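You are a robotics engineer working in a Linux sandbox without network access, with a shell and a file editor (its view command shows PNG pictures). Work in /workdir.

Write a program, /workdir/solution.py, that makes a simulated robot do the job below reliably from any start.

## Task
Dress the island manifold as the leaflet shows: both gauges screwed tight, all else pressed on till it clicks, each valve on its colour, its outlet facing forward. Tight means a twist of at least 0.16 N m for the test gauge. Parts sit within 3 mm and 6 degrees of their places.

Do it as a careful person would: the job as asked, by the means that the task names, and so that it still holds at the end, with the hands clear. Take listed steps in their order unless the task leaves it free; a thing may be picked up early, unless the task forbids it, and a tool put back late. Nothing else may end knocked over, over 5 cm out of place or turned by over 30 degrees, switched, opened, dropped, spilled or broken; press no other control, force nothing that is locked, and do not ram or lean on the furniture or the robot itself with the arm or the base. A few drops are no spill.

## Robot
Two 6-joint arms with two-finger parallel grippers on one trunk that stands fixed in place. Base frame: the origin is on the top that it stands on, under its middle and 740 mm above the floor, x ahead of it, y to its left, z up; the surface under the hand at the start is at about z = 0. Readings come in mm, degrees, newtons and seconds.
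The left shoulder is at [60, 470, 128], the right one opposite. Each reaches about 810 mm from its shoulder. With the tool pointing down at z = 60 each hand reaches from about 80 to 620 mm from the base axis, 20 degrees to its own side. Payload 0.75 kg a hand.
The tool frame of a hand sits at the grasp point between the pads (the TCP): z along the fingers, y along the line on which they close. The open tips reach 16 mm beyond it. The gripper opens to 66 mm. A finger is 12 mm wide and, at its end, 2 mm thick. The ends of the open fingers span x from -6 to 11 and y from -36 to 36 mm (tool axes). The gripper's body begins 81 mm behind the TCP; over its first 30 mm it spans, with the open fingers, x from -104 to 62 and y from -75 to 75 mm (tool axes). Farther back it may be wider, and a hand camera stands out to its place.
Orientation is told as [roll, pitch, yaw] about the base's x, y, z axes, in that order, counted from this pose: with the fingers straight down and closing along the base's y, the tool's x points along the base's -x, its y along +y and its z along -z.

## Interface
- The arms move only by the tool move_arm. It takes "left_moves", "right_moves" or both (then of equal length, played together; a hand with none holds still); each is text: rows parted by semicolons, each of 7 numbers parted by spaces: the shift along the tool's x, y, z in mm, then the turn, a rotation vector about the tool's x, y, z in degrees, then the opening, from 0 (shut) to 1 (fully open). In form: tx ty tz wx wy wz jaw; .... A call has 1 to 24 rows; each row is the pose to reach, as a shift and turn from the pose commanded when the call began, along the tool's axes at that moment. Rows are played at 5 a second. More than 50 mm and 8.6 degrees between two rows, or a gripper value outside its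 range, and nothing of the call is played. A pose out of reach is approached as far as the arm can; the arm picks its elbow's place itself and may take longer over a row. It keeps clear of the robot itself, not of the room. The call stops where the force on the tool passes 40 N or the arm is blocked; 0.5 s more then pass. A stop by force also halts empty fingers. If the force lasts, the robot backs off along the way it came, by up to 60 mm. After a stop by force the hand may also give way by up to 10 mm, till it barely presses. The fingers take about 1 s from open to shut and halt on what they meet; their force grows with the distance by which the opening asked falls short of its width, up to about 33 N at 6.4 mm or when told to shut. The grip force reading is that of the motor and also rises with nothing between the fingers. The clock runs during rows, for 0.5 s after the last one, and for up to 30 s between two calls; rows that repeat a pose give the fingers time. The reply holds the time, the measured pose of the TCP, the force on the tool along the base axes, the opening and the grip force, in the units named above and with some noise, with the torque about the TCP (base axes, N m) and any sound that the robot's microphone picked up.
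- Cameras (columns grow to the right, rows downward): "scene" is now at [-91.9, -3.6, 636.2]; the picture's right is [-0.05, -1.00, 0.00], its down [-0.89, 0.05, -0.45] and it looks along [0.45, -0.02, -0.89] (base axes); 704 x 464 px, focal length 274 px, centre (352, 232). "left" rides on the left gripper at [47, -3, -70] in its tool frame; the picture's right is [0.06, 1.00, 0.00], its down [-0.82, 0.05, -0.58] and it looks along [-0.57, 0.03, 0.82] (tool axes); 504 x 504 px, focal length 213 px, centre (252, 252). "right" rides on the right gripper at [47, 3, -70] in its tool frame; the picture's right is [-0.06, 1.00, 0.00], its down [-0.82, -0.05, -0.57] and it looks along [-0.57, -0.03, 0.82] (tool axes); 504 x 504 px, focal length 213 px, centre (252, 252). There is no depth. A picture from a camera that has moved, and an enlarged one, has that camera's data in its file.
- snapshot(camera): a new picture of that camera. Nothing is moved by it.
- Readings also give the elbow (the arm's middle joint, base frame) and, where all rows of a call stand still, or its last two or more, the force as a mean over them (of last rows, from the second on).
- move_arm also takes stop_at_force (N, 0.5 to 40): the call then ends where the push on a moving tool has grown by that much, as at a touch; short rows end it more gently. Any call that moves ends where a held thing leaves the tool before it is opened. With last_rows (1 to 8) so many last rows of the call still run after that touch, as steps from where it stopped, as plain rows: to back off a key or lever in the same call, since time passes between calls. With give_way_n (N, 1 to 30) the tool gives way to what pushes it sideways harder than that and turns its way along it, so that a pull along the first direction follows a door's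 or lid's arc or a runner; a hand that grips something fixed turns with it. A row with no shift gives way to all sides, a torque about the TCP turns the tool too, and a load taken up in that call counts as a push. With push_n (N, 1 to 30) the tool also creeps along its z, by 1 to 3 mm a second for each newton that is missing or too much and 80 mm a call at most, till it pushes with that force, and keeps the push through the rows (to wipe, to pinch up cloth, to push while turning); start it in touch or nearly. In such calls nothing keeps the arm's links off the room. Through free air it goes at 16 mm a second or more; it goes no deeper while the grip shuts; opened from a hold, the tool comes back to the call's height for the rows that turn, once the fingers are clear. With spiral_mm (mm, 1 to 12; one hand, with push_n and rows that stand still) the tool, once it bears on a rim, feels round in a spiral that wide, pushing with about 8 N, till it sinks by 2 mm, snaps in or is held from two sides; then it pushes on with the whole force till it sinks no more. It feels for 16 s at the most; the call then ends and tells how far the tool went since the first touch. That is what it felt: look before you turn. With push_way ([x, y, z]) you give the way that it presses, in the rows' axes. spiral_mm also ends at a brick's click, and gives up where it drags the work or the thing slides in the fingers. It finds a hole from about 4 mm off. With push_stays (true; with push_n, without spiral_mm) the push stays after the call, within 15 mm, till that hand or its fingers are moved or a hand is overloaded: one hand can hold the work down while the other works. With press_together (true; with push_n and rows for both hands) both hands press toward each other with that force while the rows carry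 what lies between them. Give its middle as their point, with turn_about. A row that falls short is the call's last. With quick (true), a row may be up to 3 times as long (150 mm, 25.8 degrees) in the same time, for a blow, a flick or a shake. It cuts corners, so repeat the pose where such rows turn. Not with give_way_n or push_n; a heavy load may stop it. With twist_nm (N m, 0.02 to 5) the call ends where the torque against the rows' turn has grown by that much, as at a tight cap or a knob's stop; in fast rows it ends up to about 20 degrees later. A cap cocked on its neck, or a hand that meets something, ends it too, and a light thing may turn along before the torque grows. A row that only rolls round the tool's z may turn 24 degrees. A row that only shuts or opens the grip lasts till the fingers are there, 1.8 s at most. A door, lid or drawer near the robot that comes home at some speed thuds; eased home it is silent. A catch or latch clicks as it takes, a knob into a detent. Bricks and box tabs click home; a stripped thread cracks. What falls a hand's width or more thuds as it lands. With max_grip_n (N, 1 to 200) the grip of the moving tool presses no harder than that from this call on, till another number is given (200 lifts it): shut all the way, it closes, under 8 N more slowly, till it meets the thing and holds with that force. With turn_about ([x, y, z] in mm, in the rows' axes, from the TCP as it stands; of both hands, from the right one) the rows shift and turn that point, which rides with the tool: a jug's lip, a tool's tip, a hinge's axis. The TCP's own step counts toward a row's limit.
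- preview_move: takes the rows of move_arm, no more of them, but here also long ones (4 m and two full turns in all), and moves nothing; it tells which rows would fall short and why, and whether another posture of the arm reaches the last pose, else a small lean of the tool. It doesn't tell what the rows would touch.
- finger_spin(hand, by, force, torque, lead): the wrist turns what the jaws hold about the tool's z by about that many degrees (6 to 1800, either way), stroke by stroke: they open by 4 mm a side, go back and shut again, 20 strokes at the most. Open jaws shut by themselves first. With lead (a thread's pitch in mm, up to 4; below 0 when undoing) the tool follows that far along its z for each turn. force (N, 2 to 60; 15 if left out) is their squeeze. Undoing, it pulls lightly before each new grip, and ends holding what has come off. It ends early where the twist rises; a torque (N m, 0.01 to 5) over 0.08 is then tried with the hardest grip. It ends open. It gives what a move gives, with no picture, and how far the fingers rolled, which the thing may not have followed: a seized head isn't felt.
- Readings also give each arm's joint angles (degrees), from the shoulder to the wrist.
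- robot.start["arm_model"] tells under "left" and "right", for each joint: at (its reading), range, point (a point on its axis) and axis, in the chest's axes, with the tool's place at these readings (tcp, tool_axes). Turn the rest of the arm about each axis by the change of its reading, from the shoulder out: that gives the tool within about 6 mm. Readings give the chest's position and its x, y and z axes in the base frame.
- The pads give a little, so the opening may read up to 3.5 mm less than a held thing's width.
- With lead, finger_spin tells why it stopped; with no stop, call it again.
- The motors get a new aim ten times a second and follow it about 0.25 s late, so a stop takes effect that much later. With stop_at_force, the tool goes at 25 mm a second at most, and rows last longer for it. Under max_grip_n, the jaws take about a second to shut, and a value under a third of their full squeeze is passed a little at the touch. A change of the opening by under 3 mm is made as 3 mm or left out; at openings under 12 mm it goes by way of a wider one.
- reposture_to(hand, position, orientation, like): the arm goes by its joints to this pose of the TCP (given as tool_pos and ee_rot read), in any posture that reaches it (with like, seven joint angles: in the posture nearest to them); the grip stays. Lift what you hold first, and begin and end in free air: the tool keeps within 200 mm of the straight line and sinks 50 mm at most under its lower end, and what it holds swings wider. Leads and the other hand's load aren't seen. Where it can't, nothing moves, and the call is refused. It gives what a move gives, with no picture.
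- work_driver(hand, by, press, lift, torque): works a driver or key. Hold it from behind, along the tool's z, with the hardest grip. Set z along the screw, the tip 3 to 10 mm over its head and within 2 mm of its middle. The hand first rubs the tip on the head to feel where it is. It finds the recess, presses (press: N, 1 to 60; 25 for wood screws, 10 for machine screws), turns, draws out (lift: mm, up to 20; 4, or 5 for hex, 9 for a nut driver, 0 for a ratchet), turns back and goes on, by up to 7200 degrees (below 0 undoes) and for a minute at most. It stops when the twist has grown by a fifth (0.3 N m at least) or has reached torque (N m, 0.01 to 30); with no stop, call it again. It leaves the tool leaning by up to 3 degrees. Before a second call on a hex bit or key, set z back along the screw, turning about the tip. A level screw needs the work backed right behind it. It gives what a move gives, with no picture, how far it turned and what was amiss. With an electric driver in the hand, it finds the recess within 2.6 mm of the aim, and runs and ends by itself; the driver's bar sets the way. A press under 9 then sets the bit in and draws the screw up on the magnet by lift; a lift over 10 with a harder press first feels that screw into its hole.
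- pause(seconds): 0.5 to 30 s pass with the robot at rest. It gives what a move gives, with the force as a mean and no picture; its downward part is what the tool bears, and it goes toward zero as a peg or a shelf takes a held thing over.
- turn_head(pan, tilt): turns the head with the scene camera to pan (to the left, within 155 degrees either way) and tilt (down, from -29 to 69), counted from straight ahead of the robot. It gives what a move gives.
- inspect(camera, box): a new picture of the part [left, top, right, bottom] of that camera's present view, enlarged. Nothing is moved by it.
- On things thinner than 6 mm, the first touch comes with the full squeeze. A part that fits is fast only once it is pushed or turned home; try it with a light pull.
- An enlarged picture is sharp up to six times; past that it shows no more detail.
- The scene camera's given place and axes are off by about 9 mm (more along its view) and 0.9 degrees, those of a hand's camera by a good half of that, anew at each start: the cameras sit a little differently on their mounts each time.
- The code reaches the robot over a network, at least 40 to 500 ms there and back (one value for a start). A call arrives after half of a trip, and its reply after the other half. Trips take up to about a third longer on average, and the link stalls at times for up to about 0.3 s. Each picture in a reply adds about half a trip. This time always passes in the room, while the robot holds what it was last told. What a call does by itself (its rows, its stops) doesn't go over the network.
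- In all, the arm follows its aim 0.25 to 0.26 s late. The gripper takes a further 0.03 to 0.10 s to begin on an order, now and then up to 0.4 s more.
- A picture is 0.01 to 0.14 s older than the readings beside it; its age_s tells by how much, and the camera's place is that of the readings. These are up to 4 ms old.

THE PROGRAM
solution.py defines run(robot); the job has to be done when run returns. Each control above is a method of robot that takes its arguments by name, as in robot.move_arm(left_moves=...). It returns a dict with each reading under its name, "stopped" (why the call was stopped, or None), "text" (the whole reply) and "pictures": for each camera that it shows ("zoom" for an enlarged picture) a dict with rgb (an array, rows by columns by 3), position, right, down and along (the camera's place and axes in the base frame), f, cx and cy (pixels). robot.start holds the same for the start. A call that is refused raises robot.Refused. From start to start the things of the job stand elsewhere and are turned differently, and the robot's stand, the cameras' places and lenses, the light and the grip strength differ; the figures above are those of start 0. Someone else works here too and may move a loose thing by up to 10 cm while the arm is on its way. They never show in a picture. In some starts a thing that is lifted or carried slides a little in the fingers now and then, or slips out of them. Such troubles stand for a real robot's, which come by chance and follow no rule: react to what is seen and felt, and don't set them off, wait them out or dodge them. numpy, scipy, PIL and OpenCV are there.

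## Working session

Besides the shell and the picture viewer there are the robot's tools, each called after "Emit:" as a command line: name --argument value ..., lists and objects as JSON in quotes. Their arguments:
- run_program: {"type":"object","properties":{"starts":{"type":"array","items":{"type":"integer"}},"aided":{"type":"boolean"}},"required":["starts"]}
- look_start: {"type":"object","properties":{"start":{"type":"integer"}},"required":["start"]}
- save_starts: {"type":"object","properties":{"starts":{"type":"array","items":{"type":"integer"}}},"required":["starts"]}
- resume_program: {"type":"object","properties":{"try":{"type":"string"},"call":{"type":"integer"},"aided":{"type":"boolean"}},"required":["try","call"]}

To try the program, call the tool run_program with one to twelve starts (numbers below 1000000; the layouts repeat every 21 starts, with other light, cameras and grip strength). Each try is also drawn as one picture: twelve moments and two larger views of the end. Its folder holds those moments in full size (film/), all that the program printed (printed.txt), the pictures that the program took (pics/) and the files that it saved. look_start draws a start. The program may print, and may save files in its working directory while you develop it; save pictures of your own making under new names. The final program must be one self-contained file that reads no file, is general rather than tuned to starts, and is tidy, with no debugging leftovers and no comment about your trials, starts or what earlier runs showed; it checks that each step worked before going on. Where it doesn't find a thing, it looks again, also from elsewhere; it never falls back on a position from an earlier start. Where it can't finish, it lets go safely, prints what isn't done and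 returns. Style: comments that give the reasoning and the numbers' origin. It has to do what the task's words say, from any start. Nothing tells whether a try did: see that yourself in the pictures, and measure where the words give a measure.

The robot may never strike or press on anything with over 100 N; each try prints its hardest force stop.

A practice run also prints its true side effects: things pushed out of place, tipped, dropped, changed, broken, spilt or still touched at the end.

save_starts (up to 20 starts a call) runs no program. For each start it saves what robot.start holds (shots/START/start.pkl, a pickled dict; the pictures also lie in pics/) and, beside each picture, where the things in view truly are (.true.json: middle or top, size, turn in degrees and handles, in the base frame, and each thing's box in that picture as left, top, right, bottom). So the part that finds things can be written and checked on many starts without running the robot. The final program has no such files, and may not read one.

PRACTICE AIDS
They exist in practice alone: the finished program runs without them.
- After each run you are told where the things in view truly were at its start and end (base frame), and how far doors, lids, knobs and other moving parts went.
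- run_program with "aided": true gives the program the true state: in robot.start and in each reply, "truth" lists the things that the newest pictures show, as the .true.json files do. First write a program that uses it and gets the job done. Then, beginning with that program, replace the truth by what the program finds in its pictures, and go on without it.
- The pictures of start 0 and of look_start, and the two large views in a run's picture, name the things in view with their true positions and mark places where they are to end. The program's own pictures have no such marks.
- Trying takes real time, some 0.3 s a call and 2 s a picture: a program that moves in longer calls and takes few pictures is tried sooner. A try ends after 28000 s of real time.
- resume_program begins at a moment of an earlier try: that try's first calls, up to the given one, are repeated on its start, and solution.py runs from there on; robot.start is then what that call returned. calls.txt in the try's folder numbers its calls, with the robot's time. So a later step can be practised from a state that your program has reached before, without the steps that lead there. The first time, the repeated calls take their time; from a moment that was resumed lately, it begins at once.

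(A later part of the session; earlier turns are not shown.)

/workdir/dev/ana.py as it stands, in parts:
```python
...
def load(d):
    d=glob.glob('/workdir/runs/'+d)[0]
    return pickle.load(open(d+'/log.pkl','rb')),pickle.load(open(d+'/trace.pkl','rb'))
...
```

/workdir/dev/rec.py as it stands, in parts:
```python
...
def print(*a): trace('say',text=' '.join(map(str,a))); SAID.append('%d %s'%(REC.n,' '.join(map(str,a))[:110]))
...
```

```bash
cd /workdir/dev; export OMP_NUM_THREADS=1 OPENBLAS_NUM_THREADS=1; python3 ana.py 034_start64 | cut -c1-170 | tail -42; echo; python3 ana.py 034_start69 | cut -c1-150 | awk '{ if ($0 ~ /SAY|turn_seated|press_on/ || $(NF-6)>45) print }'; echo; python3 ana.py 034_start75 | cut -c1-170 | sed -n '22,40p'
```

```text
470  860 take red valve [497, 303, 12] ('left', 53) | calls 9 pics 3 sim 18 cpu 1
479  878 hand_over red valve [497, 304, 12] ('right', 46) | calls 22 pics 5 sim 43 cpu 2
501  922 fit_part red valve [497, 304, 12]  | calls 32 pics 8 sim 54 cpu 5
533  975 take yellow valve [112, 79, 12] ('left', 49) | calls 12 pics 3 sim 24 cpu 2
545  999 hand_over yellow valve [111, 80, 12] ('right', 47) | calls 20 pics 5 sim 41 cpu 1
565 1040 fit_part yellow valve [111, 80, 12]  | calls 31 pics 8 sim 52 cpu 6
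596 1092 take blue valve [204, 270, 12] ('left', 51) | calls 12 pics 3 sim 25 cpu 2
608 1118 hand_over blue valve [203, 270, 12] ('right', 46) | calls 20 pics 5 sim 40 cpu 2
628 1158 fit_part blue valve [203, 270, 12]  | calls 29 pics 8 sim 47 cpu 6
657 1204 take green valve [491, 418, 12] ('left', 48) | calls 11 pics 3 sim 24 cpu 2
668 1228 hand_over green valve [491, 420, 12] ('right', 44) | calls 23 pics 5 sim 48 cpu 1
691 1276 fit_part green valve [491, 420, 12]  | calls 27 pics 8 sim 42 cpu 7
718 1318 take white valve [190, 147, 12] ('left', 53) | calls 11 pics 3 sim 23 cpu 2
729 1341 hand_over white valve [189, 148, 12] ('right', 43) | calls 14 pics 4 sim 25 cpu 1
743 1366 fit_part white valve [189, 148, 12]  | calls 34 pics 13 sim 51 cpu 9
777 1416 take red handwheel [305, -405, 10] ('right', 13) | calls 9 pics 3 sim 20 cpu 1
786 1437 fit_part red handwheel [308, -406, 10]  | calls 35 pics 10 sim 53 cpu 6
821 1490 take red handwheel [200, -131, 10] ('right', 17) | calls 11 pics 3 sim 21 cpu 2
832 1510 fit_part red handwheel [200, -133, 10]  | calls 30 pics 8 sim 49 cpu 6
862 1560 take blue handwheel [367, -249, 10] ('right', 11) | calls 11 pics 3 sim 17 cpu 1
873 1577 fit_part blue handwheel [368, -249, 10]  | calls 32 pics 8 sim 52 cpu 6
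905 1629 take blue handwheel [388, -430, 10] ('right', 11) | calls 11 pics 3 sim 19 cpu 1
916 1648 fit_part blue handwheel [390, -429, 10]  | calls 21 pics 8 sim 30 cpu 6
937 1678 take blue handwheel [131, -149, 10] ('right', 11) | calls 11 pics 3 sim 20 cpu 1
948 1698 fit_part blue handwheel [131, -151, 10]  | calls 96 pics 36 sim 165 cpu 21
1044 1863 set_down blue handwheel [131, -151, 10]  | calls 9 pics 1 sim 16 cpu 0
1053 SAY front blue handwheel on the white valve: the blue handwheel doesn't go onto its seat | calls 1 pics 0
1054 1881 take blue handwheel [115, -151, 10] ('right', 11) | calls 10 pics 3 sim 14 cpu 1
1064 1896 fit_part blue handwheel [115, -151, 10]  | calls 51 pics 30 sim 44 cpu 17
1115 1940 turn_seated green valve [276, -84, 98]  | calls 9 pics 2 sim 39 cpu 2
1124 SAY front green valve: the right arm was stopped: stopped in row 5 (right hand): the force on the tool passed its limit at 52 N (the readings are from aft | calls 2 
1126 1982 turn_seated green valve [276, -84, 98]  | calls 10 pics 2 sim 20 cpu 1
1136 SAY front green valve: the fingers missed the green valve | calls 2 pics 0
1138 2005 press_on_top blue handwheel [276, -84, 128]  | calls 3 pics 2 sim 1 cpu 1
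1141 SAY front blue handwheel on the green valve: the blue handwheel didn't stay on its seat | calls 54 pics 23
1195 SAY front blue handwheel on the green valve: no blue handwheel is in sight | calls 52 pics 22
1247 SAY front blue handwheel on the green valve: no blue handwheel is in sight | calls 52 pics 22
1299 SAY front blue handwheel on the green valve: no blue handwheel is in sight | calls 80 pics 41
1379 SAY front blue handwheel on the green valve: no blue handwheel is in sight | calls 62 pics 26
1441 SAY front blue handwheel on the green valve: no blue handwheel is in sight | calls 64 pics 26
1505 SAY front blue handwheel on the green valve: no blue handwheel is in sight | calls 18 pics 16
1523 SAY Not done: front blue handwheel on the green valve | calls 0 pics 0

236  615 fit_part gauge [166, 1, 25]  | calls 48 pics 10 sim 111 cpu 6
627 1454 fit_part yellow valve [140, 224, 32]  | calls 51 pics 14 sim 106 cpu 10
1047 2348 fit_part blue handwheel [182, -407, 10]  | calls 51 pics 30 sim 59 cpu 16
1098 SAY The manifold is dressed. | calls 0 pics 0

449  772 take red valve [503, 477, 12] ('left', 50) | calls 6 pics 1 sim 14 cpu 0
455  786 take red valve [497, 479, 12] ('left', 55) | calls 9 pics 3 sim 16 cpu 1
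464  803 hand_over red valve [498, 478, 12] ('right', 45) | calls 18 pics 4 sim 34 cpu 1
482  837 fit_part red valve [498, 478, 12]  | calls 27 pics 8 sim 42 cpu 8
509  879 take yellow valve [442, -36, 12] ('right', 99) | calls 11 pics 3 sim 21 cpu 2
520  900 hand_over yellow valve [442, -37, 12] ('left', 51) | calls 20 pics 5 sim 40 cpu 2
540  940 fit_part yellow valve [442, -37, 12]  | calls 39 pics 8 sim 67 cpu 7
579 1007 take blue valve [265, 437, 12] ('left', 50) | calls 12 pics 3 sim 21 cpu 1
591 1028 hand_over blue valve [261, 437, 12] ('right', 46) | calls 5 pics 2 sim 11 cpu 1
596 SAY front blue valve: the right hand doesn't see the blue valve in the other | calls 1 pics 0
597 1042 hand_over blue valve [261, 437, 12] ('right', 46) | calls 19 pics 5 sim 34 cpu 1
616 1075 fit_part blue valve [261, 437, 12]  | calls 39 pics 10 sim 67 cpu 10
655 1142 turn_seated blue valve [280, -20, 98]  | calls 18 pics 4 sim 33 cpu 4
673 1176 take green valve [509, 341, 12] ('left', 48) | calls 11 pics 3 sim 23 cpu 1
684 1199 hand_over green valve [506, 343, 12] ('right', 44) | calls 17 pics 4 sim 31 cpu 1
701 1230 fit_part green valve [506, 343, 12]  | calls 27 pics 8 sim 41 cpu 7
728 1271 take white valve [266, 291, 12] ('left', 54) | calls 11 pics 3 sim 22 cpu 2
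739 1293 hand_over white valve [263, 291, 12] ('right', 49) | calls 21 pics 5 sim 45 cpu 2
760 1338 fit_part white valve [263, 291, 12]  | calls 30 pics 13 sim 38 cpu 9
```

View /workdir/runs/034_start64/film.png

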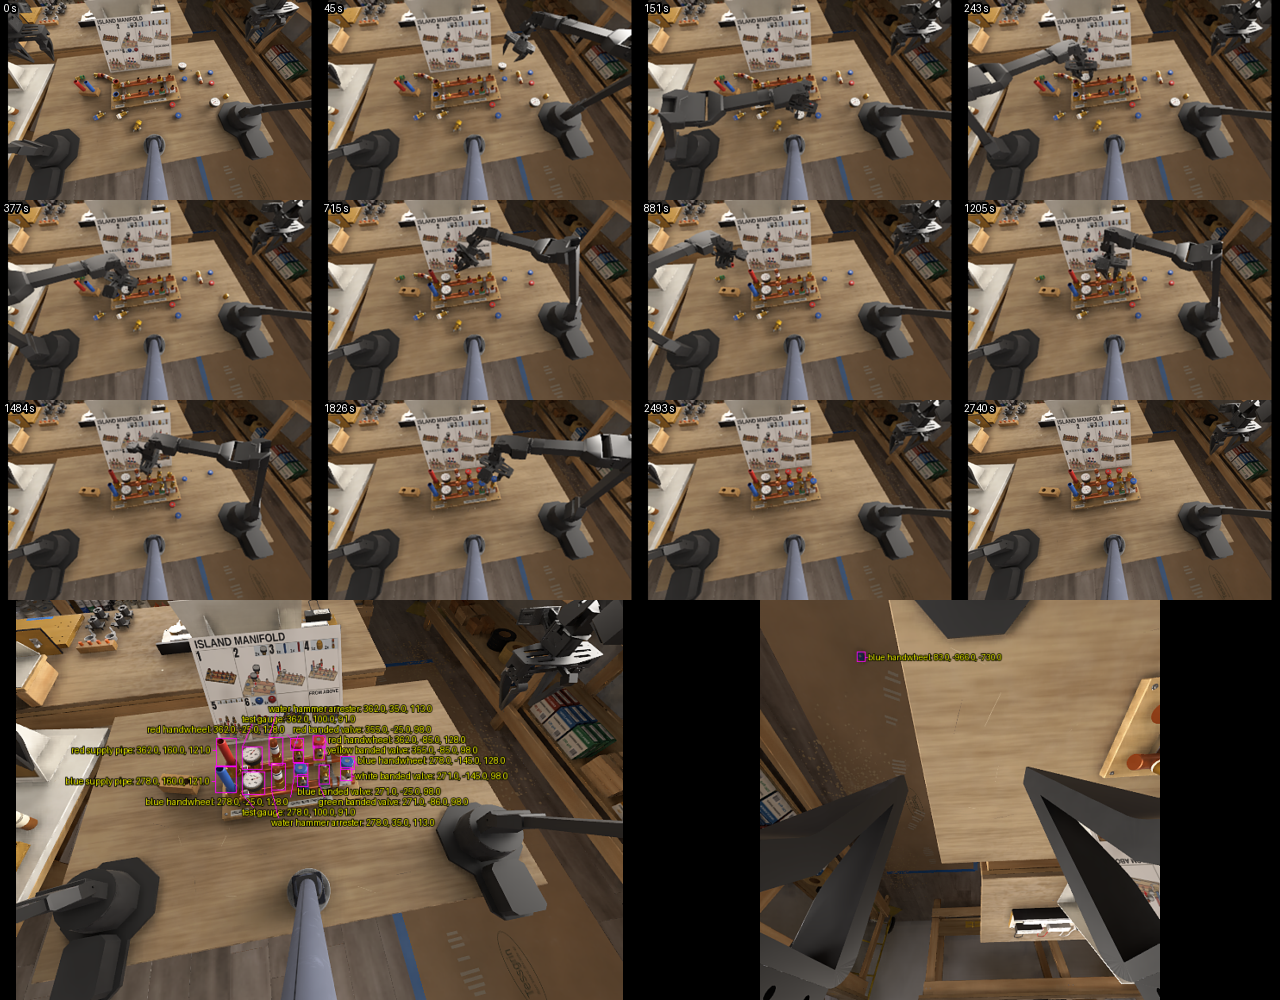

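```bash
cd /workdir/dev; export OMP_NUM_THREADS=1 OPENBLAS_NUM_THREADS=1; python3 ana.py 034_start64 916 1141 | grep -v -E "^[0-9]+ (sight|head|grip|settle|bias)" | cut -c1-190 | head -120
```

```text
916 held kind=blue handwheel share=0.94 count=139 grip=[3.2, 1.2, 20.9] before=[3.6, 0.0, 19.1] doubt=[0.2, 0.1, 0.3, 0.9, 0.7, 0.0] tool=[394.3, -428.7, 65.5]
916 do what=fit_part kind=blue handwheel place=[389.8, -429.4, 9.5]
919 held kind=blue handwheel share=0.81 count=147 grip=[2.6, 1.1, 21.6] before=[3.2, 1.2, 20.9] doubt=[0.1, 0.1, 0.2, 0.9, 0.7, 0.0] tool=[274.6, -81.9, 176.2]
919 hover miss=[1.1, -2.7, 20.7, -1.4, -1.5, -0.1]
923 held kind=blue handwheel share=0.88 count=165 grip=[3.1, 0.9, 21.0] before=[2.6, 1.1, 21.6] doubt=[0.1, 0.1, 0.1, 0.8, 0.7, 0.0] tool=[273.2, -83.7, 154.8]
923 hover miss=[0.2, -0.2, -0.1, -0.4, 0.9, -0.0]
926 held kind=blue handwheel share=0.85 count=167 grip=[3.2, 0.8, 20.9] before=[3.1, 0.9, 21.0] doubt=[0.1, 0.1, 0.2, 0.8, 0.7, 0.0] tool=[273.1, -82.3, 144.1]
926 entered miss=[0.1, -1.7, -5.6, -0.3, 1.1, -44.8] force=[2.0, 3.7, 3.7] push=0
927 press push=6 miss=[-0.5, 0.7, 0.8] force=[-0.6, -1.9, 2.5] clicks=0 stopped=None
928 press push=10 miss=[-0.2, 1.0, -0.1] force=[4.0, 7.8, 14.4] clicks=0 stopped=None
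929 press push=14 miss=[-0.3, 0.8, -0.1] force=[-1.4, -1.8, 13.0] clicks=0 stopped=None
930 press push=18 miss=[-0.3, 0.9, -0.3] force=[-3.0, -4.7, 16.2] clicks=0 stopped=None
931 press push=22 miss=[-0.1, 1.0, -1.3] force=[-3.1, -3.4, 15.6] clicks=1 stopped=None
932 press push=26 miss=[-0.1, 1.0, -1.4] force=[-0.9, -0.6, 22.3] clicks=1 stopped=None
937 seated kind=blue handwheel share=0.79 count=191 miss=[0.2, -0.3, -0.7, -0.7, 1.3, -0.0] doubt=[0.2, 0.2, 0.1, 0.9, 0.6, 0.0] votes=1.8
937 do what=take kind=blue handwheel place=[131.4, -149.1, 9.5]
940 locate kind=blue handwheel ev=0.94 shows=939.0 share=0.99 count=114 pose=[130.8, -151.0, 0.0] before=[131.4, -149.1, 0.0]
944 reached miss=[0.6, -0.0, -2.2, 0.2, 0.0, 0.1] force=[-0.1, 2.2, 5.0]
945 locate kind=blue handwheel ev=0.94 shows=892.51 share=0.9 count=143 pose=[130.6, -151.1, 0.0] before=[130.8, -151.0, 0.0]
948 held kind=blue handwheel share=0.86 count=124 grip=[1.6, 1.2, 21.4] before=[2.3, 0.0, 20.7] doubt=[0.2, 0.1, 0.3, 0.8, 0.7, 0.0] tool=[132.4, -149.8, 66.9]
948 do what=fit_part kind=blue handwheel place=[130.6, -151.1, 9.5]
953 held kind=blue handwheel share=0.6 count=142 grip=[-0.5, 1.0, 23.5] before=[1.6, 1.2, 21.4] doubt=[0.1, 0.2, 0.1, 1.0, 0.7, 0.4] tool=[275.4, -141.8, 178.9]
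953 hover miss=[3.3, 2.3, 24.2, 1.2, -2.4, -0.3]
960 held kind=blue handwheel share=0.51 count=114 grip=[0.4, 0.9, 22.6] before=[-0.5, 1.0, 23.5] doubt=[0.2, 0.1, 0.3, 0.9, 0.8, 0.1] tool=[274.6, -144.3, 153.9]
960 hover miss=[0.8, 1.5, 0.6, -1.2, 2.1, 0.2]
968 held kind=blue handwheel share=0.62 count=137 grip=[0.6, 1.0, 22.0] before=[0.4, 0.9, 22.6] doubt=[0.1, 0.1, 0.1, 0.8, 0.6, 0.0] tool=[275.2, -146.7, 149.9]
968 entered miss=[0.3, -0.5, 1.5, -0.6, -0.4, -120.2] force=[-3.1, -3.8, 21.1] push=4
971 held kind=blue handwheel share=0.57 count=128 grip=[0.6, 1.0, 21.6] before=[0.6, 1.0, 22.0] doubt=[0.1, 0.1, 0.2, 0.9, 0.7, 0.1] tool=[275.2, -146.9, 161.2]
971 hover miss=[0.7, 1.4, 7.9, 1.0, -0.1, -0.3]
977 held kind=blue handwheel share=0.62 count=121 grip=[1.1, 1.0, 21.1] before=[0.6, 1.0, 21.6] doubt=[0.1, 0.1, 0.2, 0.9, 0.7, 0.1] tool=[276.2, -148.4, 153.3]
977 hover miss=[-0.6, -0.5, 0.1, -1.0, 0.0, -0.2]
985 held kind=blue handwheel share=0.59 count=119 grip=[1.0, 0.9, 21.0] before=[1.1, 1.0, 21.1] doubt=[0.1, 0.1, 0.2, 0.9, 0.7, 0.1] tool=[276.6, -147.5, 149.6]
985 entered miss=[-0.9, -0.6, 1.8, -1.5, -0.7, -119.8] force=[-1.8, -3.7, 15.4] push=4
988 held kind=blue handwheel share=0.62 count=127 grip=[1.1, 0.9, 20.9] before=[1.0, 0.9, 21.0] doubt=[0.1, 0.1, 0.2, 0.9, 0.7, 0.1] tool=[276.6, -147.5, 162.2]
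988 hover miss=[0.6, 1.4, 7.8, -0.3, -1.3, -0.2]
992 held kind=blue handwheel share=0.55 count=117 grip=[0.7, 1.0, 21.4] before=[1.1, 0.9, 20.9] doubt=[0.1, 0.1, 0.2, 0.9, 0.7, 0.1] tool=[277.5, -147.9, 152.8]
992 hover miss=[0.2, 0.7, -1.6, 0.5, 0.4, -0.0]
1000 held kind=blue handwheel share=0.59 count=117 grip=[1.0, 1.0, 20.9] before=[0.7, 1.0, 21.4] doubt=[0.2, 0.1, 0.3, 0.9, 0.8, 0.1] tool=[277.4, -149.1, 149.8]
1000 entered miss=[-1.3, 1.0, 1.4, -1.1, -0.1, -119.8] force=[-3.7, -5.3, 15.2] push=4
1003 held kind=blue handwheel share=0.57 count=119 grip=[0.9, 1.0, 21.1] before=[1.0, 1.0, 20.9] doubt=[0.1, 0.1, 0.2, 0.9, 0.7, 0.1] tool=[278.3, -148.6, 160.8]
1003 hover miss=[1.9, -2.5, 7.7, 0.1, 0.0, 0.1]
1007 held kind=blue handwheel share=0.58 count=115 grip=[0.9, 0.9, 21.0] before=[0.9, 1.0, 21.1] doubt=[0.1, 0.1, 0.3, 0.9, 0.8, 0.1] tool=[275.0, -148.5, 153.3]
1007 hover miss=[0.4, -0.2, 1.1, -0.1, -0.7, -0.0]
1011 held kind=blue handwheel share=0.62 count=119 grip=[0.8, 0.9, 20.9] before=[0.9, 0.9, 21.0] doubt=[0.2, 0.1, 0.3, 0.9, 0.7, 0.1] tool=[275.5, -147.8, 149.5]
1011 entered miss=[0.4, -0.9, 1.0, -1.5, -1.4, -120.0] force=[-0.3, -0.3, 20.2] push=4
1014 held kind=blue handwheel share=0.57 count=115 grip=[0.8, 0.9, 20.9] before=[0.8, 0.9, 20.9] doubt=[0.2, 0.1, 0.3, 0.9, 0.7, 0.1] tool=[274.3, -148.5, 160.4]
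1014 hover miss=[-1.2, 1.1, 7.1, 0.6, -1.2, 0.0]
1020 held kind=blue handwheel share=0.58 count=110 grip=[0.8, 1.0, 20.9] before=[0.8, 0.9, 20.9] doubt=[0.2, 0.1, 0.3, 0.9, 0.7, 0.1] tool=[275.5, -148.1, 154.4]
1020 hover miss=[-0.9, 0.3, 0.9, -0.0, -0.2, -0.2]
1028 held kind=blue handwheel share=0.61 count=116 grip=[0.7, 1.0, 21.0] before=[0.8, 1.0, 20.9] doubt=[0.2, 0.1, 0.3, 0.9, 0.7, 0.1] tool=[276.2, -147.7, 149.6]
1028 entered miss=[-0.0, -0.6, 1.1, -0.7, -0.1, -120.0] force=[-3.6, -6.2, 16.1] push=4
1031 held kind=blue handwheel share=0.59 count=110 grip=[0.6, 1.1, 21.2] before=[0.7, 1.0, 21.0] doubt=[0.2, 0.1, 0.3, 0.9, 0.7, 0.1] tool=[275.2, -147.4, 161.6]
1031 hover miss=[1.6, 2.7, 7.6, 0.1, 0.2, 0.2]
1037 held kind=blue handwheel share=0.57 count=110 grip=[0.5, 0.9, 21.1] before=[0.6, 1.1, 21.2] doubt=[0.1, 0.1, 0.2, 0.9, 0.7, 0.1] tool=[276.8, -150.3, 153.2]
1037 hover miss=[-0.5, -0.8, 0.5, 0.5, -0.3, -0.3]
1043 held kind=blue handwheel share=0.61 count=112 grip=[0.5, 0.9, 20.8] before=[0.5, 0.9, 21.1] doubt=[0.1, 0.1, 0.2, 0.9, 0.8, 0.1] tool=[276.6, -148.9, 149.5]
1043 entered miss=[-0.8, 0.9, 1.9, -0.5, -1.9, -120.0] force=[-0.7, -1.5, 19.6] push=4
1044 do what=set_down kind=blue handwheel place=[130.6, -151.1, 9.5]
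1048 held kind=blue handwheel share=0.78 count=104 grip=[0.4, 1.2, 20.9] before=[0.5, 0.9, 20.8] doubt=[0.2, 0.1, 0.3, 0.8, 0.7, 0.1] tool=[116.8, -145.4, 50.9]
1053 say text=front blue handwheel on the white valve: the blue handwheel doesn't go onto its seat
1053 trouble where=Traceback (most recent call last):
  File "solution.py", line 2513, in attempt
    step(world, *arguments)
    ~~~~^^^^^^^^^^^^^^^^^^^
  File "solution.py", line 2621, in next_move
    def next_move(world,seat): trace('move',seat=seat.name,state=state(world)); _next(world,seat)
                                                                                ~~~~~^^^^^^^^^^^^
  File "solution.py", line 2480, in next_move
    bring_on(world, held, seat)
    ~~~~~~~~^^^^^^^^^^^^^^^^^^^
  File "solution.py", line 2416, in bring_on
    raise Trouble(f"the {part.kind.name} doesn't go onto its seat")
<run_path>.Trouble: the blue handwheel doesn't go onto its seat

1054 do what=take kind=blue handwheel place=[114.9, -151.1, 9.5]
1056 locate kind=blue handwheel ev=0.98 shows=939.0 share=0.96 count=109 pose=[115.0, -151.1, 0.0] before=[114.9, -151.1, 0.0]
1060 reached miss=[-0.3, -0.3, -0.5, 0.1, 0.0, -0.0] force=[0.5, 2.2, 4.4]
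1061 locate kind=blue handwheel ev=0.94 shows=892.51 share=0.93 count=150 pose=[114.7, -151.4, 0.0] before=[115.0, -151.1, 0.0]
1064 held kind=blue handwheel share=0.86 count=128 grip=[2.5, 1.1, 19.8] before=[3.4, 0.0, 19.0] doubt=[0.2, 0.1, 0.3, 0.8, 0.7, 0.0] tool=[115.8, -148.2, 64.3]
1064 do what=fit_part kind=blue handwheel place=[114.7, -151.4, 9.5]
1068 held kind=blue handwheel share=0.95 count=216 grip=[2.2, 1.6, 20.3] before=[2.5, 1.1, 19.8] doubt=[0.2, 0.1, 0.2, 0.8, 0.6, 0.0] tool=[277.3, -147.4, 172.4]
1068 hover miss=[0.7, -1.8, 18.8, 0.7, 2.7, 0.2]
1075 held kind=blue handwheel share=0.89 count=211 grip=[2.0, 1.6, 20.5] before=[2.2, 1.6, 20.3] doubt=[0.2, 0.1, 0.3, 0.8, 0.6, 0.0] tool=[280.0, -146.1, 154.9]
1075 hover miss=[-0.5, 0.4, 0.9, 0.3, 0.2, -0.1]
1079 held kind=blue handwheel share=0.78 count=181 grip=[1.8, 1.7, 20.5] before=[2.0, 1.6, 20.5] doubt=[0.2, 0.1, 0.3, 0.9, 0.7, 0.1] tool=[280.3, -146.0, 143.2]
1079 entered miss=[-1.3, -0.3, -5.7, 1.1, 1.3, 74.7] force=[1.4, 1.4, 4.4] push=0
1080 press push=6 miss=[0.9, -0.1, 1.1] force=[2.4, 2.5, 9.5] clicks=0 stopped=None
1081 press push=10 miss=[1.0, 0.3, 0.2] force=[3.1, 2.7, 14.9] clicks=0 stopped=None
1082 press push=14 miss=[1.0, 0.2, -0.1] force=[3.8, 4.2, 16.2] clicks=0 stopped=None
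1083 press push=18 miss=[1.0, 0.3, -0.8] force=[2.3, 0.8, 17.6] clicks=0 stopped=None
1084 press push=22 miss=[1.0, 0.2, -0.9] force=[2.0, 2.3, 21.8] clicks=0 stopped=None
1085 press push=26 miss=[0.6, 0.2, -2.3] force=[-0.6, -0.7, 21.3] clicks=1 stopped=None
1086 press push=30 miss=[0.5, 0.2, -2.6] force=[2.6, 3.1, 26.3] clicks=1 stopped=None
1091 seated kind=blue handwheel share=0.98 count=249 miss=[0.2, -0.2, -0.6, -0.6, 1.1, 0.0] doubt=[0.2, 0.2, 0.2, 0.7, 0.6, 0.0] votes=1.9
1094 seated kind=red handwheel share=0.97 count=145 miss=[0.4, 0.1, -0.3, -1.0, 2.4, 0.0] doubt=[0.9, 0.2, 0.9, 0.8, 0.6, 0.0] votes=0.9
1095 seated kind=red handwheel share=0.96 count=144 miss=[0.2, 0.4, -0.2, -1.1, 2.0, 0.0] doubt=[0.9, 0.2, 0.9, 0.8, 0.6, 0.0] votes=0.92
1096 seated kind=blue handwheel share=1.0 count=142 miss=[0.5, -0.1, 0.2, -0.6, 1.3, 0.0] doubt=[0.8, 0.2, 1.1, 0.8, 0.7, 0.0] votes=0.96
1097 seated kind=blue handwheel share=0.98 count=138 miss=[0.4, -0.2, -0.4, -0.3, 1.2, 0.0] doubt=[0.8, 0.3, 1.1, 0.9, 0.7, 0.0] votes=0.93
1098 seated kind=blue handwheel share=0.99 count=140 miss=[0.1, -0.3, -0.7, -0.8, 0.9, 0.0] doubt=[0.8, 0.3, 1.0, 0.8, 0.7, 0.0] votes=0.9
1099 seated kind=gauge share=0.72 count=185 miss=[0.9, 0.1, 2.2, -0.4, 0.5, 0.0] doubt=[0.7, 0.3, 0.9, 0.3, 0.4, 0.0] votes=0.87
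1100 seated kind=gauge share=0.69 count=181 miss=[0.9, -0.0, 2.3, -0.7, 0.6, 0.0] doubt=[0.6, 0.3, 0.9, 0.3, 0.3, 0.0] votes=0.92
1101 seated kind=red pipe share=0.88 count=113 miss=[-0.2, -0.1, -1.7, -0.0, -0.4, 0.0] doubt=[0.9, 0.4, 1.2, 0.3, 0.6, 0.0] votes=0.77
1102 seated kind=blue pipe share=0.91 count=110 miss=[-0.2, 0.0, -2.2, 0.0, -0.3, -0.0] doubt=[0.8, 0.4, 1.3, 0.3, 0.6, 0.0] votes=0.79
1103 seated kind=cap share=0.93 count=111 miss=[0.4, -0.1, 0.1, -0.1, 0.0, 0.0] doubt=[0.8, 0.3, 1.2, 0.6, 1.1, 0.0] votes=0.88
1104 seated kind=arrester share=0.92 count=225 miss=[-0.2, -0.0, -0.0, -0.1, 0.9, 0.0] doubt=[0.8, 0.1, 1.1, 0.1, 0.2, 0.0] votes=0.72
1105 seated kind=arrester share=0.87 count=178 miss=[-0.2, 0.0, -0.3, -0.2, 0.8, -0.0] doubt=[0.8, 0.2, 1.3, 0.1, 0.2, 0.0] votes=0.54
1106 seated kind=red valve share=0.91 count=127 miss=[-0.3, -0.0, -0.3, -0.2, 1.4, 1.0] doubt=[0.9, 0.2, 1.1, 0.5, 0.3, 0.5] votes=0.23
1107 seated kind=yellow valve share=0.85 count=115 miss=[-0.1, 0.1, -0.1, -0.2, 1.2, -0.6] doubt=[0.9, 0.2, 1.1, 0.4, 0.3, 0.5] votes=0.29
1108 seated kind=blue valve share=0.78 count=63 miss=[-0.0, 0.1, -0.4, 0.4, 0.9, 0.2] doubt=[0.9, 0.2, 1.4, 0.6, 0.5, 0.6] votes=0.28
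1109 seated kind=green valve share=0.81 count=81 miss=[-0.1, 0.1, -0.9, -0.5, 0.8, -3.5] doubt=[0.9, 0.3, 1.3, 0.6, 0.4, 0.6] votes=0.26
1110 seated kind=white valve share=0.81 count=95 miss=[-0.1, -0.0, -0.5, -0.0, 0.9, -1.0] doubt=[0.8, 0.3, 1.3, 0.5, 0.3, 0.6] votes=0.3
1111 seated kind=red handwheel share=0.98 count=146 miss=[0.4, 0.1, -0.3, -1.0, 2.3, 0.0] doubt=[0.9, 0.2, 0.9, 0.8, 0.6, 0.0] votes=0.9
1112 seated kind=red handwheel share=0.95 count=143 miss=[0.2, 0.3, -0.2, -1.1, 2.0, 0.0] doubt=[0.9, 0.2, 0.9, 0.8, 0.6, 0.0] votes=0.93
1113 seated kind=blue handwheel share=1.0 count=142 miss=[0.5, -0.1, 0.2, -0.6, 1.3, 0.0] doubt=[0.8, 0.2, 1.1, 0.8, 0.7, 0.0] votes=0.96
1114 seated kind=blue handwheel share=0.98 count=137 miss=[0.4, -0.2, -0.4, -0.4, 1.2, 0.0] doubt=[0.8, 0.3, 1.1, 0.9, 0.7, 0.0] votes=0.93
1115 seated kind=blue handwheel share=0.99 count=140 miss=[0.1, -0.3, -0.7, -0.8, 0.9, 0.0] doubt=[0.8, 0.3, 1.0, 0.8, 0.7, 0.0] votes=0.91
1115 do what=turn_seated kind=green valve place=[276.2, -84.3, 97.8]
1118 seated kind=green valve share=0.76 count=123 miss=[-0.1, 0.2, -1.0, -0.7, 0.6, -4.4] doubt=[0.3, 0.2, 0.5, 0.6, 0.4, 0.6] votes=0.67
1124 say text=front green valve: the right arm was stopped: stopped in row 5 (right hand): the force on the tool passed its limit at 52 N (the readings are from after the stop); the commande
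1124 trouble where=Traceback (most recent call last):
```

```bash
cd /workdir/dev; export OMP_NUM_THREADS=1 OPENBLAS_NUM_THREADS=1; python3 - <<'E'
import ana, numpy as np
L,T=ana.load('034_start75')
for e in L:
    if e.get('stopped') and 'force' in e['stopped']: print(e['n'],e['stack'],e['stopped'][:200])
E
python3 ana.py 034_start75 579 673 | grep -v -E "^[0-9]+ (sight|head|grip|settle|bias)" | cut -c1-190 | grep -v -E "^ |^<|^$" | head -70; cat ../src/k_handle.py
```

```text
574 ['dress', 'work_through', 'fill', 'attempt', 'next_move', 'next_move', 'bring_on', 'g', 'fit_part', 'drive_home', 'press', 'advance', 'send'] stopped in row 4 (left hand): the force on the tool passed its limit at 40 N (the readings are from after the stop); the commanded pose is now the measured one
579 seated kind=yellow valve share=0.58 count=91 miss=[-0.3, 0.2, -0.6, 0.4, 0.4, -2.7] doubt=[0.4, 0.4, 0.4, 0.4, 0.4, 0.6] votes=0.87
579 do what=take kind=blue valve place=[264.7, 436.5, 12.5]
584 other kind=white valve ev=0.74 shows=1362.11 place=[266.4, 291.0, 12.5]
584 locate kind=blue valve ev=0.82 shows=1643.18 share=0.81 count=179 pose=[265.4, 405.1, 14.1] before=[268.8, 405.0, 14.1]
587 reached miss=[0.6, -1.2, -1.4, -0.1, 0.1, 0.2] force=[1.4, -1.2, 5.9]
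588 other kind=white valve ev=0.59 shows=1470.21 place=[266.4, 291.0, 12.5]
588 locate kind=blue valve ev=0.75 shows=1578.31 share=0.82 count=238 pose=[265.2, 405.4, 14.1] before=[265.4, 405.1, 14.1]
591 held kind=blue valve share=0.87 count=225 grip=[-10.9, 0.3, 5.4] before=[-10.5, 0.0, 4.7] doubt=[0.1, 0.1, 0.2, 1.4, 0.5, 0.4] tool=[261.6, 414.7, 67.7]
591 do what=hand_over kind=blue valve place=[261.2, 437.0, 12.5]
594 held kind=blue valve share=0.81 count=210 grip=[-10.9, 0.2, 5.8] before=[-10.9, 0.3, 5.4] doubt=[0.1, 0.1, 0.2, 1.5, 0.5, 0.4] tool=[232.8, -46.6, 196.0]
596 over kind=blue valve share=0.24 count=19 miss=[-1.2, 1.1, -1.3, -0.0, 0.3, 1.0] doubt=[0.7, 1.0, 2.6, 1.9, 1.4, 2.5]
596 say text=front blue valve: the right hand doesn't see the blue valve in the other
596 trouble where=Traceback (most recent call last):
597 do what=hand_over kind=blue valve place=[261.2, 437.0, 12.5]
600 held kind=blue valve share=0.82 count=213 grip=[-10.9, 0.2, 5.8] before=[-10.9, 0.2, 5.8] doubt=[0.1, 0.1, 0.2, 1.5, 0.5, 0.4] tool=[233.6, -47.0, 195.4]
602 over kind=blue valve share=0.41 count=40 miss=[-2.4, -0.6, -0.3, 2.4, 0.9, 1.2] doubt=[0.3, 0.3, 2.2, 0.8, 1.2, 1.9]
608 over kind=blue valve share=0.56 count=50 miss=[-0.4, 0.8, -2.2, -0.6, 0.2, -0.4] doubt=[0.5, 0.2, 1.5, 0.7, 1.0, 0.9]
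610 over kind=blue valve share=0.57 count=47 miss=[0.8, 0.8, -1.0, 0.7, -0.9, -0.3] doubt=[0.5, 0.3, 1.6, 0.8, 1.1, 1.0]
616 held kind=blue valve share=0.66 count=43 grip=[-13.6, -2.7, 53.6] before=[-9.7, -0.1, 50.3] doubt=[0.8, 0.2, 1.1, 0.7, 0.8, 0.8] tool=[231.8, -83.7, 207.8]
616 do what=fit_part kind=blue valve place=[261.2, 437.0, 12.5]
621 held kind=blue valve share=0.63 count=109 grip=[-9.9, -1.0, 48.7] before=[-13.6, -2.7, 53.6] doubt=[0.2, 0.1, 0.4, 0.3, 0.5, 0.9] tool=[277.7, -21.0, 167.9]
621 hover miss=[-2.6, 0.5, 26.7, 1.4, 0.6, -8.3]
628 held kind=blue valve share=0.73 count=69 grip=[-9.0, -2.5, 49.7] before=[-9.9, -1.0, 48.7] doubt=[0.3, 0.1, 0.6, 0.5, 0.6, 0.8] tool=[275.6, -22.3, 139.9]
628 hover miss=[0.6, -1.5, -2.1, -2.4, 0.3, 1.9]
634 held kind=blue valve share=0.61 count=81 grip=[-9.6, -1.1, 48.8] before=[-9.0, -2.5, 49.7] doubt=[0.3, 0.1, 0.4, 0.4, 0.5, 0.8] tool=[275.8, -21.5, 141.3]
634 hover miss=[0.2, 1.2, -0.2, 1.7, 0.2, -1.4]
641 held kind=blue valve share=0.69 count=66 grip=[-10.2, -1.2, 48.2] before=[-9.6, -1.1, 48.8] doubt=[0.2, 0.1, 0.4, 0.6, 0.5, 0.8] tool=[276.1, -21.5, 129.8]
641 entered miss=[0.8, -0.3, -6.3, 0.5, -0.8, -0.1] force=[-0.5, -2.0, 2.2] push=4
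642 press push=6 miss=[-0.6, 0.2, 7.4] force=[3.3, 8.1, 8.4] clicks=0 stopped=None
643 press push=10 miss=[-0.0, 0.6, 6.6] force=[0.6, 5.0, 16.3] clicks=0 stopped=None
644 press push=14 miss=[-0.1, 0.5, 6.2] force=[1.6, 5.0, 17.5] clicks=0 stopped=None
645 press push=18 miss=[-0.1, 0.4, 6.2] force=[0.7, -2.7, 17.4] clicks=0 stopped=None
646 press push=22 miss=[0.0, 0.1, 5.7] force=[-0.4, -3.3, 18.3] clicks=0 stopped=None
647 press push=26 miss=[0.0, 0.2, 4.8] force=[-0.4, -4.9, 21.3] clicks=0 stopped=None
648 press push=30 miss=[0.0, 0.1, 4.7] force=[1.4, 5.3, 27.3] clicks=0 stopped=None
649 press push=34 miss=[-0.4, 0.1, -1.1] force=[3.4, 5.5, 22.8] clicks=1 stopped=None
650 press push=38 miss=[-0.4, 0.0, -1.3] force=[2.8, 7.1, 28.6] clicks=1 stopped=None
655 seated kind=blue valve share=0.76 count=84 miss=[0.0, 0.3, -0.9, 0.0, 0.1, 7.6] doubt=[0.3, 0.3, 0.4, 0.4, 0.4, 0.6] votes=0.66
655 do what=turn_seated kind=blue valve place=[280.2, -20.2, 97.8]
659 seated kind=blue valve share=0.73 count=148 miss=[0.1, -1.2, 0.2, -1.9, 1.1, 8.2] doubt=[0.3, 0.3, 0.3, 0.5, 0.4, 0.4] votes=0.71
667 straighten lead=-8.24 left=-1.15 gap=19.9 torque=[3.0, 1.3, 3.5]
668 straighten lead=-9.39 left=-0.4 gap=19.9 torque=[0.3, 1.9, 2.4]
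673 seated kind=blue valve share=0.7 count=143 miss=[-0.1, -1.3, -0.1, -1.6, 1.1, 1.0] doubt=[0.3, 0.2, 0.4, 0.4, 0.4, 0.4] votes=0.87
673 do what=take kind=green valve place=[508.8, 340.6, 12.5]
# --------------------------------------------------------------------------------------------------
# Handling a part: taking it, handing it over and setting it down.
# --------------------------------------------------------------------------------------------------


def locate(world, part, view):
    """Update a loose part's pose from a close view; False if it is gone. Parts near it that are gone are noted as lost too."""
    view.uncover()
    view.cover(view.screens)
    view.cover(world.things(), -12)                         # a part must not hide itself
    for other in world.loose:
        if other is not part and view.per_mm(other.place) > 0.9 and view.holds(view.project(other.place), 40):
            speaks, shows, _ = support(other.kind, other.pose, view, 15, 3)
            trace("other", kind=other.kind.name, ev=speaks / max(shows, 1), shows=shows, place=other.place)
            if shows > 400 and speaks < 0:
                world.lose(other)
    speaks, shows, pose = support(part.kind, part.pose, view, 14, 2)
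    fit = fit_any_rest(part.kind, pose, [view], world.things(part), (4, 2, 1.2))
    trace("locate", kind=part.kind.name, ev=speaks / max(shows, 1), shows=shows, share=fit.share, count=fit.count, pose=fit.pose, before=part.pose)
    # An empty place speaks against the part. At a flat angle, glare may leave little that speaks for it.
    if fit.share > (0.35 if speaks > 0 else 0.55) and fit.count > 20:
        part.pose = fit.pose
    elif speaks > 0.3 * shows:                              # seen end on, it shows few edges; its colours are true enough to take it
        part.pose = pose
    else:
        world.phantoms.append((part.kind, part.place))
        world.lose(part)
    return part in world.parts


def fit_held(world, part, tool, views):
    """The pose of a part in the fingers of tool. It may have slid between the pads, or swung about their line."""
    def fit_from(pose):
        return fit_kind(part.kind, pose, views, world.things(part), tool @ PAD, (3, 1, 4, 3, 7, 4), (4, 2, 1.2, 1))

    expected = tool @ part.grip
    fit = fit_from(expected)
    if fit.share < 0.6:
        x, z, swing, spin = grid(span(9, 3), span(12, 4), span(30, 7.5), span(24 * bool(part.kind.outlet), 12)).T
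        slips = tool @ PAD @ shift(x, 0, z) @ rot_y(swing) @ inv(tool @ PAD) @ expected @ rot_z(spin)
        votes = -0.002 * (np.abs(x) + np.abs(z) + np.abs(swing) / 3 + np.abs(spin) / 3)
        for view in views:
            view.uncover()
            view.cover(view.screens)
            points, materials, _ = skin(part.kind.shape, carry(inv(expected), view.eye), 24)
            votes = votes + evidence(view, carry(slips, points), materials)[0].mean(1)
        fit = max(fit, fit_from(slips[votes.argmax()]), key=lambda found: found.count)
    trace("held", kind=part.kind.name, share=fit.share, count=fit.count, grip=inv(tool) @ fit.pose, before=part.grip, doubt=fit.doubt, tool=tool)
    return fit


def still_held(part):
    """The pads give by up to 3.5 mm, and a hexagon may turn from its corners to its flats."""
    return part.hand.gap > part.width - 8


def measure_grip(world, part, views):
    """views[0] is the holding hand's. False if the part can't be made out."""
    if not still_held(part):
        raise Trouble(f"the {part.kind.name} is not in the fingers")
    fit = fit_held(world, part, views[0].tool, views)
    if fit.share > 0.3:
        part.grip = inv(views[0].tool) @ fit.pose
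    return fit.share > 0.3


def shut_on(part, pick, pose):
    """Shut the fingers on a part that is at pose. They centre it between them."""
    arm = pick.arm
    arm.set_jaw(0, max_grip_n=200)
    if not pick.width - 8 < arm.gap < pick.width + 3:
        arm.set_jaw(pick.gap)
        return False
    grip = inv(arm.tool) @ pose
    part.hand, part.width = arm, pick.width
    part.grip = shift(y=-carry(grip, Z * (pick.hold @ PAD)[2, 3])[1]) @ grip
    return True


def withdraw(arm, distance):
    arm.slide(arm.tool @ shift(z=-distance))


def let_go(part, pose):
    """Open the fingers and leave the part at pose."""
    arm, back = part.hand, stand_off(part.kind, inv(part.grip))
    arm.set_jaw(part.width + 2 * LEAVE_PLAY + 1)
    part.hand, part.pose = None, pose
    withdraw(arm, back)


def reach_for(world, part, pick):
    """Put the open fingers round a loose part. False if the pick has to be planned anew."""
    arm, back, planned = pick.arm, stand_off(part.kind, pick.hold), part.pose @ pick.hold
    world.failed.append((arm, planned))                     # till it has worked
    arm.jaw = min(pick.gap / FULL_GAP, 1)
    world.travel(arm, arm.joints_at(planned @ shift(z=-back)))
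    if not locate(world, part, world.look(arm)):
        return False
    tool = part.pose @ pick.hold
    miss = to_step(inv(planned) @ tool)
    if (norm(miss[:3]) > 20 or norm(miss[3:]) > 15 or world.lost
            or np.isinf(rate(world, arm, tool[None], pick.gap, back, world.solids(part), False)[0])):
        world.failed.pop()                                  # not this pick's fault: things lie otherwise than was thought
        return False
    arm.settle(tool @ shift(z=14 - back), tool[:3, 2], 1)
    arrived = arm.advance(tool, 8) and (inv(tool) @ arm.tool)[2, 3] > -3.5
    trace("reached", miss=to_step(inv(tool) @ arm.tool), force=arm.force)
    # Someone may have moved it in the meantime, so look once more.
    if arrived and locate(world, part, world.look(arm)) and not world.lost:
        miss = to_step(inv(part.pose @ pick.hold) @ arm.tool)
        if abs(miss[0]) < 4 and abs(miss[1]) < 8:
            return True
    withdraw(arm, back)
    return False


def take(world, part, pick):
    if not reach_for(world, part, pick):
        return
    arm = pick.arm
    if not shut_on(part, pick, part.pose):
        withdraw(arm, stand_off(part.kind, pick.hold))
        raise Trouble(f"the fingers missed the {part.kind.name}")
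    world.failed.pop()
    arm.slide(shift(z=LIFT) @ arm.tool)
    measure_grip(world, part, [world.look(arm)])


def hand_over(world, part, pick, pose):
    giver, taker, back = part.hand, pick.arm, stand_off(part.kind, pick.hold)
    world.travel(giver, giver.joints_at(pose @ inv(part.grip)))
    measure_grip(world, part, [world.look(giver)])
    taker.jaw = pick.gap / FULL_GAP
    world.travel(taker, taker.joints_at(giver.tool @ part.grip @ pick.hold @ shift(z=-back - 10)))
    # The two arms disagree by a few mm, so the taker goes by its own sight of the part.
    seen = giver.tool @ part.grip
    for _ in range(3):
        fit = fit_kind(part.kind, seen, [world.look(taker)], [], seen @ part.kind.middle, (3, 3, 3, 2, 2, 3), (6, 3, 1.5, 1))
        trace("over", kind=part.kind.name, share=fit.share, count=fit.count, miss=to_step(inv(seen) @ fit.pose), doubt=fit.doubt)
        if fit.share < 0.3:
            raise Trouble(f"the {taker.name} hand doesn't see the {part.kind.name} in the other")
        seen, tool = fit.pose, fit.pose @ pick.hold
        miss = (inv(tool @ shift(z=12 - back)) @ taker.tool)[:3, 3]
        if norm(miss[:2]) < 1.2 and abs(miss[2]) < 2.5:
            break
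        taker.settle(tool @ shift(z=12 - back), tool[:3, 2], 0.8)
    width, way_out = part.width, stand_off(part.kind, inv(part.grip))
    if not (taker.advance(tool, 8) and shut_on(part, pick, seen)):
        withdraw(taker, back)
        raise Trouble(f"the {taker.name} hand missed the {part.kind.name}")
    giver.set_jaw(width + 2 * TAKE_PLAY)
    withdraw(giver, way_out + 10)
    world.park(giver)
    measure_grip(world, part, [world.look(taker)])


def set_down(world, part, pose):
    arm = part.hand
    world.travel(arm, arm.joints_at(shift(z=30) @ pose @ inv(part.grip)))
    measure_grip(world, part, [world.look(arm)])
    tool = pose @ inv(part.grip)
    arm.settle(shift(z=12) @ tool, -Z, 1.5)
    arm.advance(shift(z=-2) @ tool, 4)                      # a little too far, so that it surely rests when the fingers open
    if not still_held(part):
        raise Trouble(f"the {part.kind.name} is not in the fingers")
    let_go(part, rested(part.kind, arm.tool @ part.grip))
```

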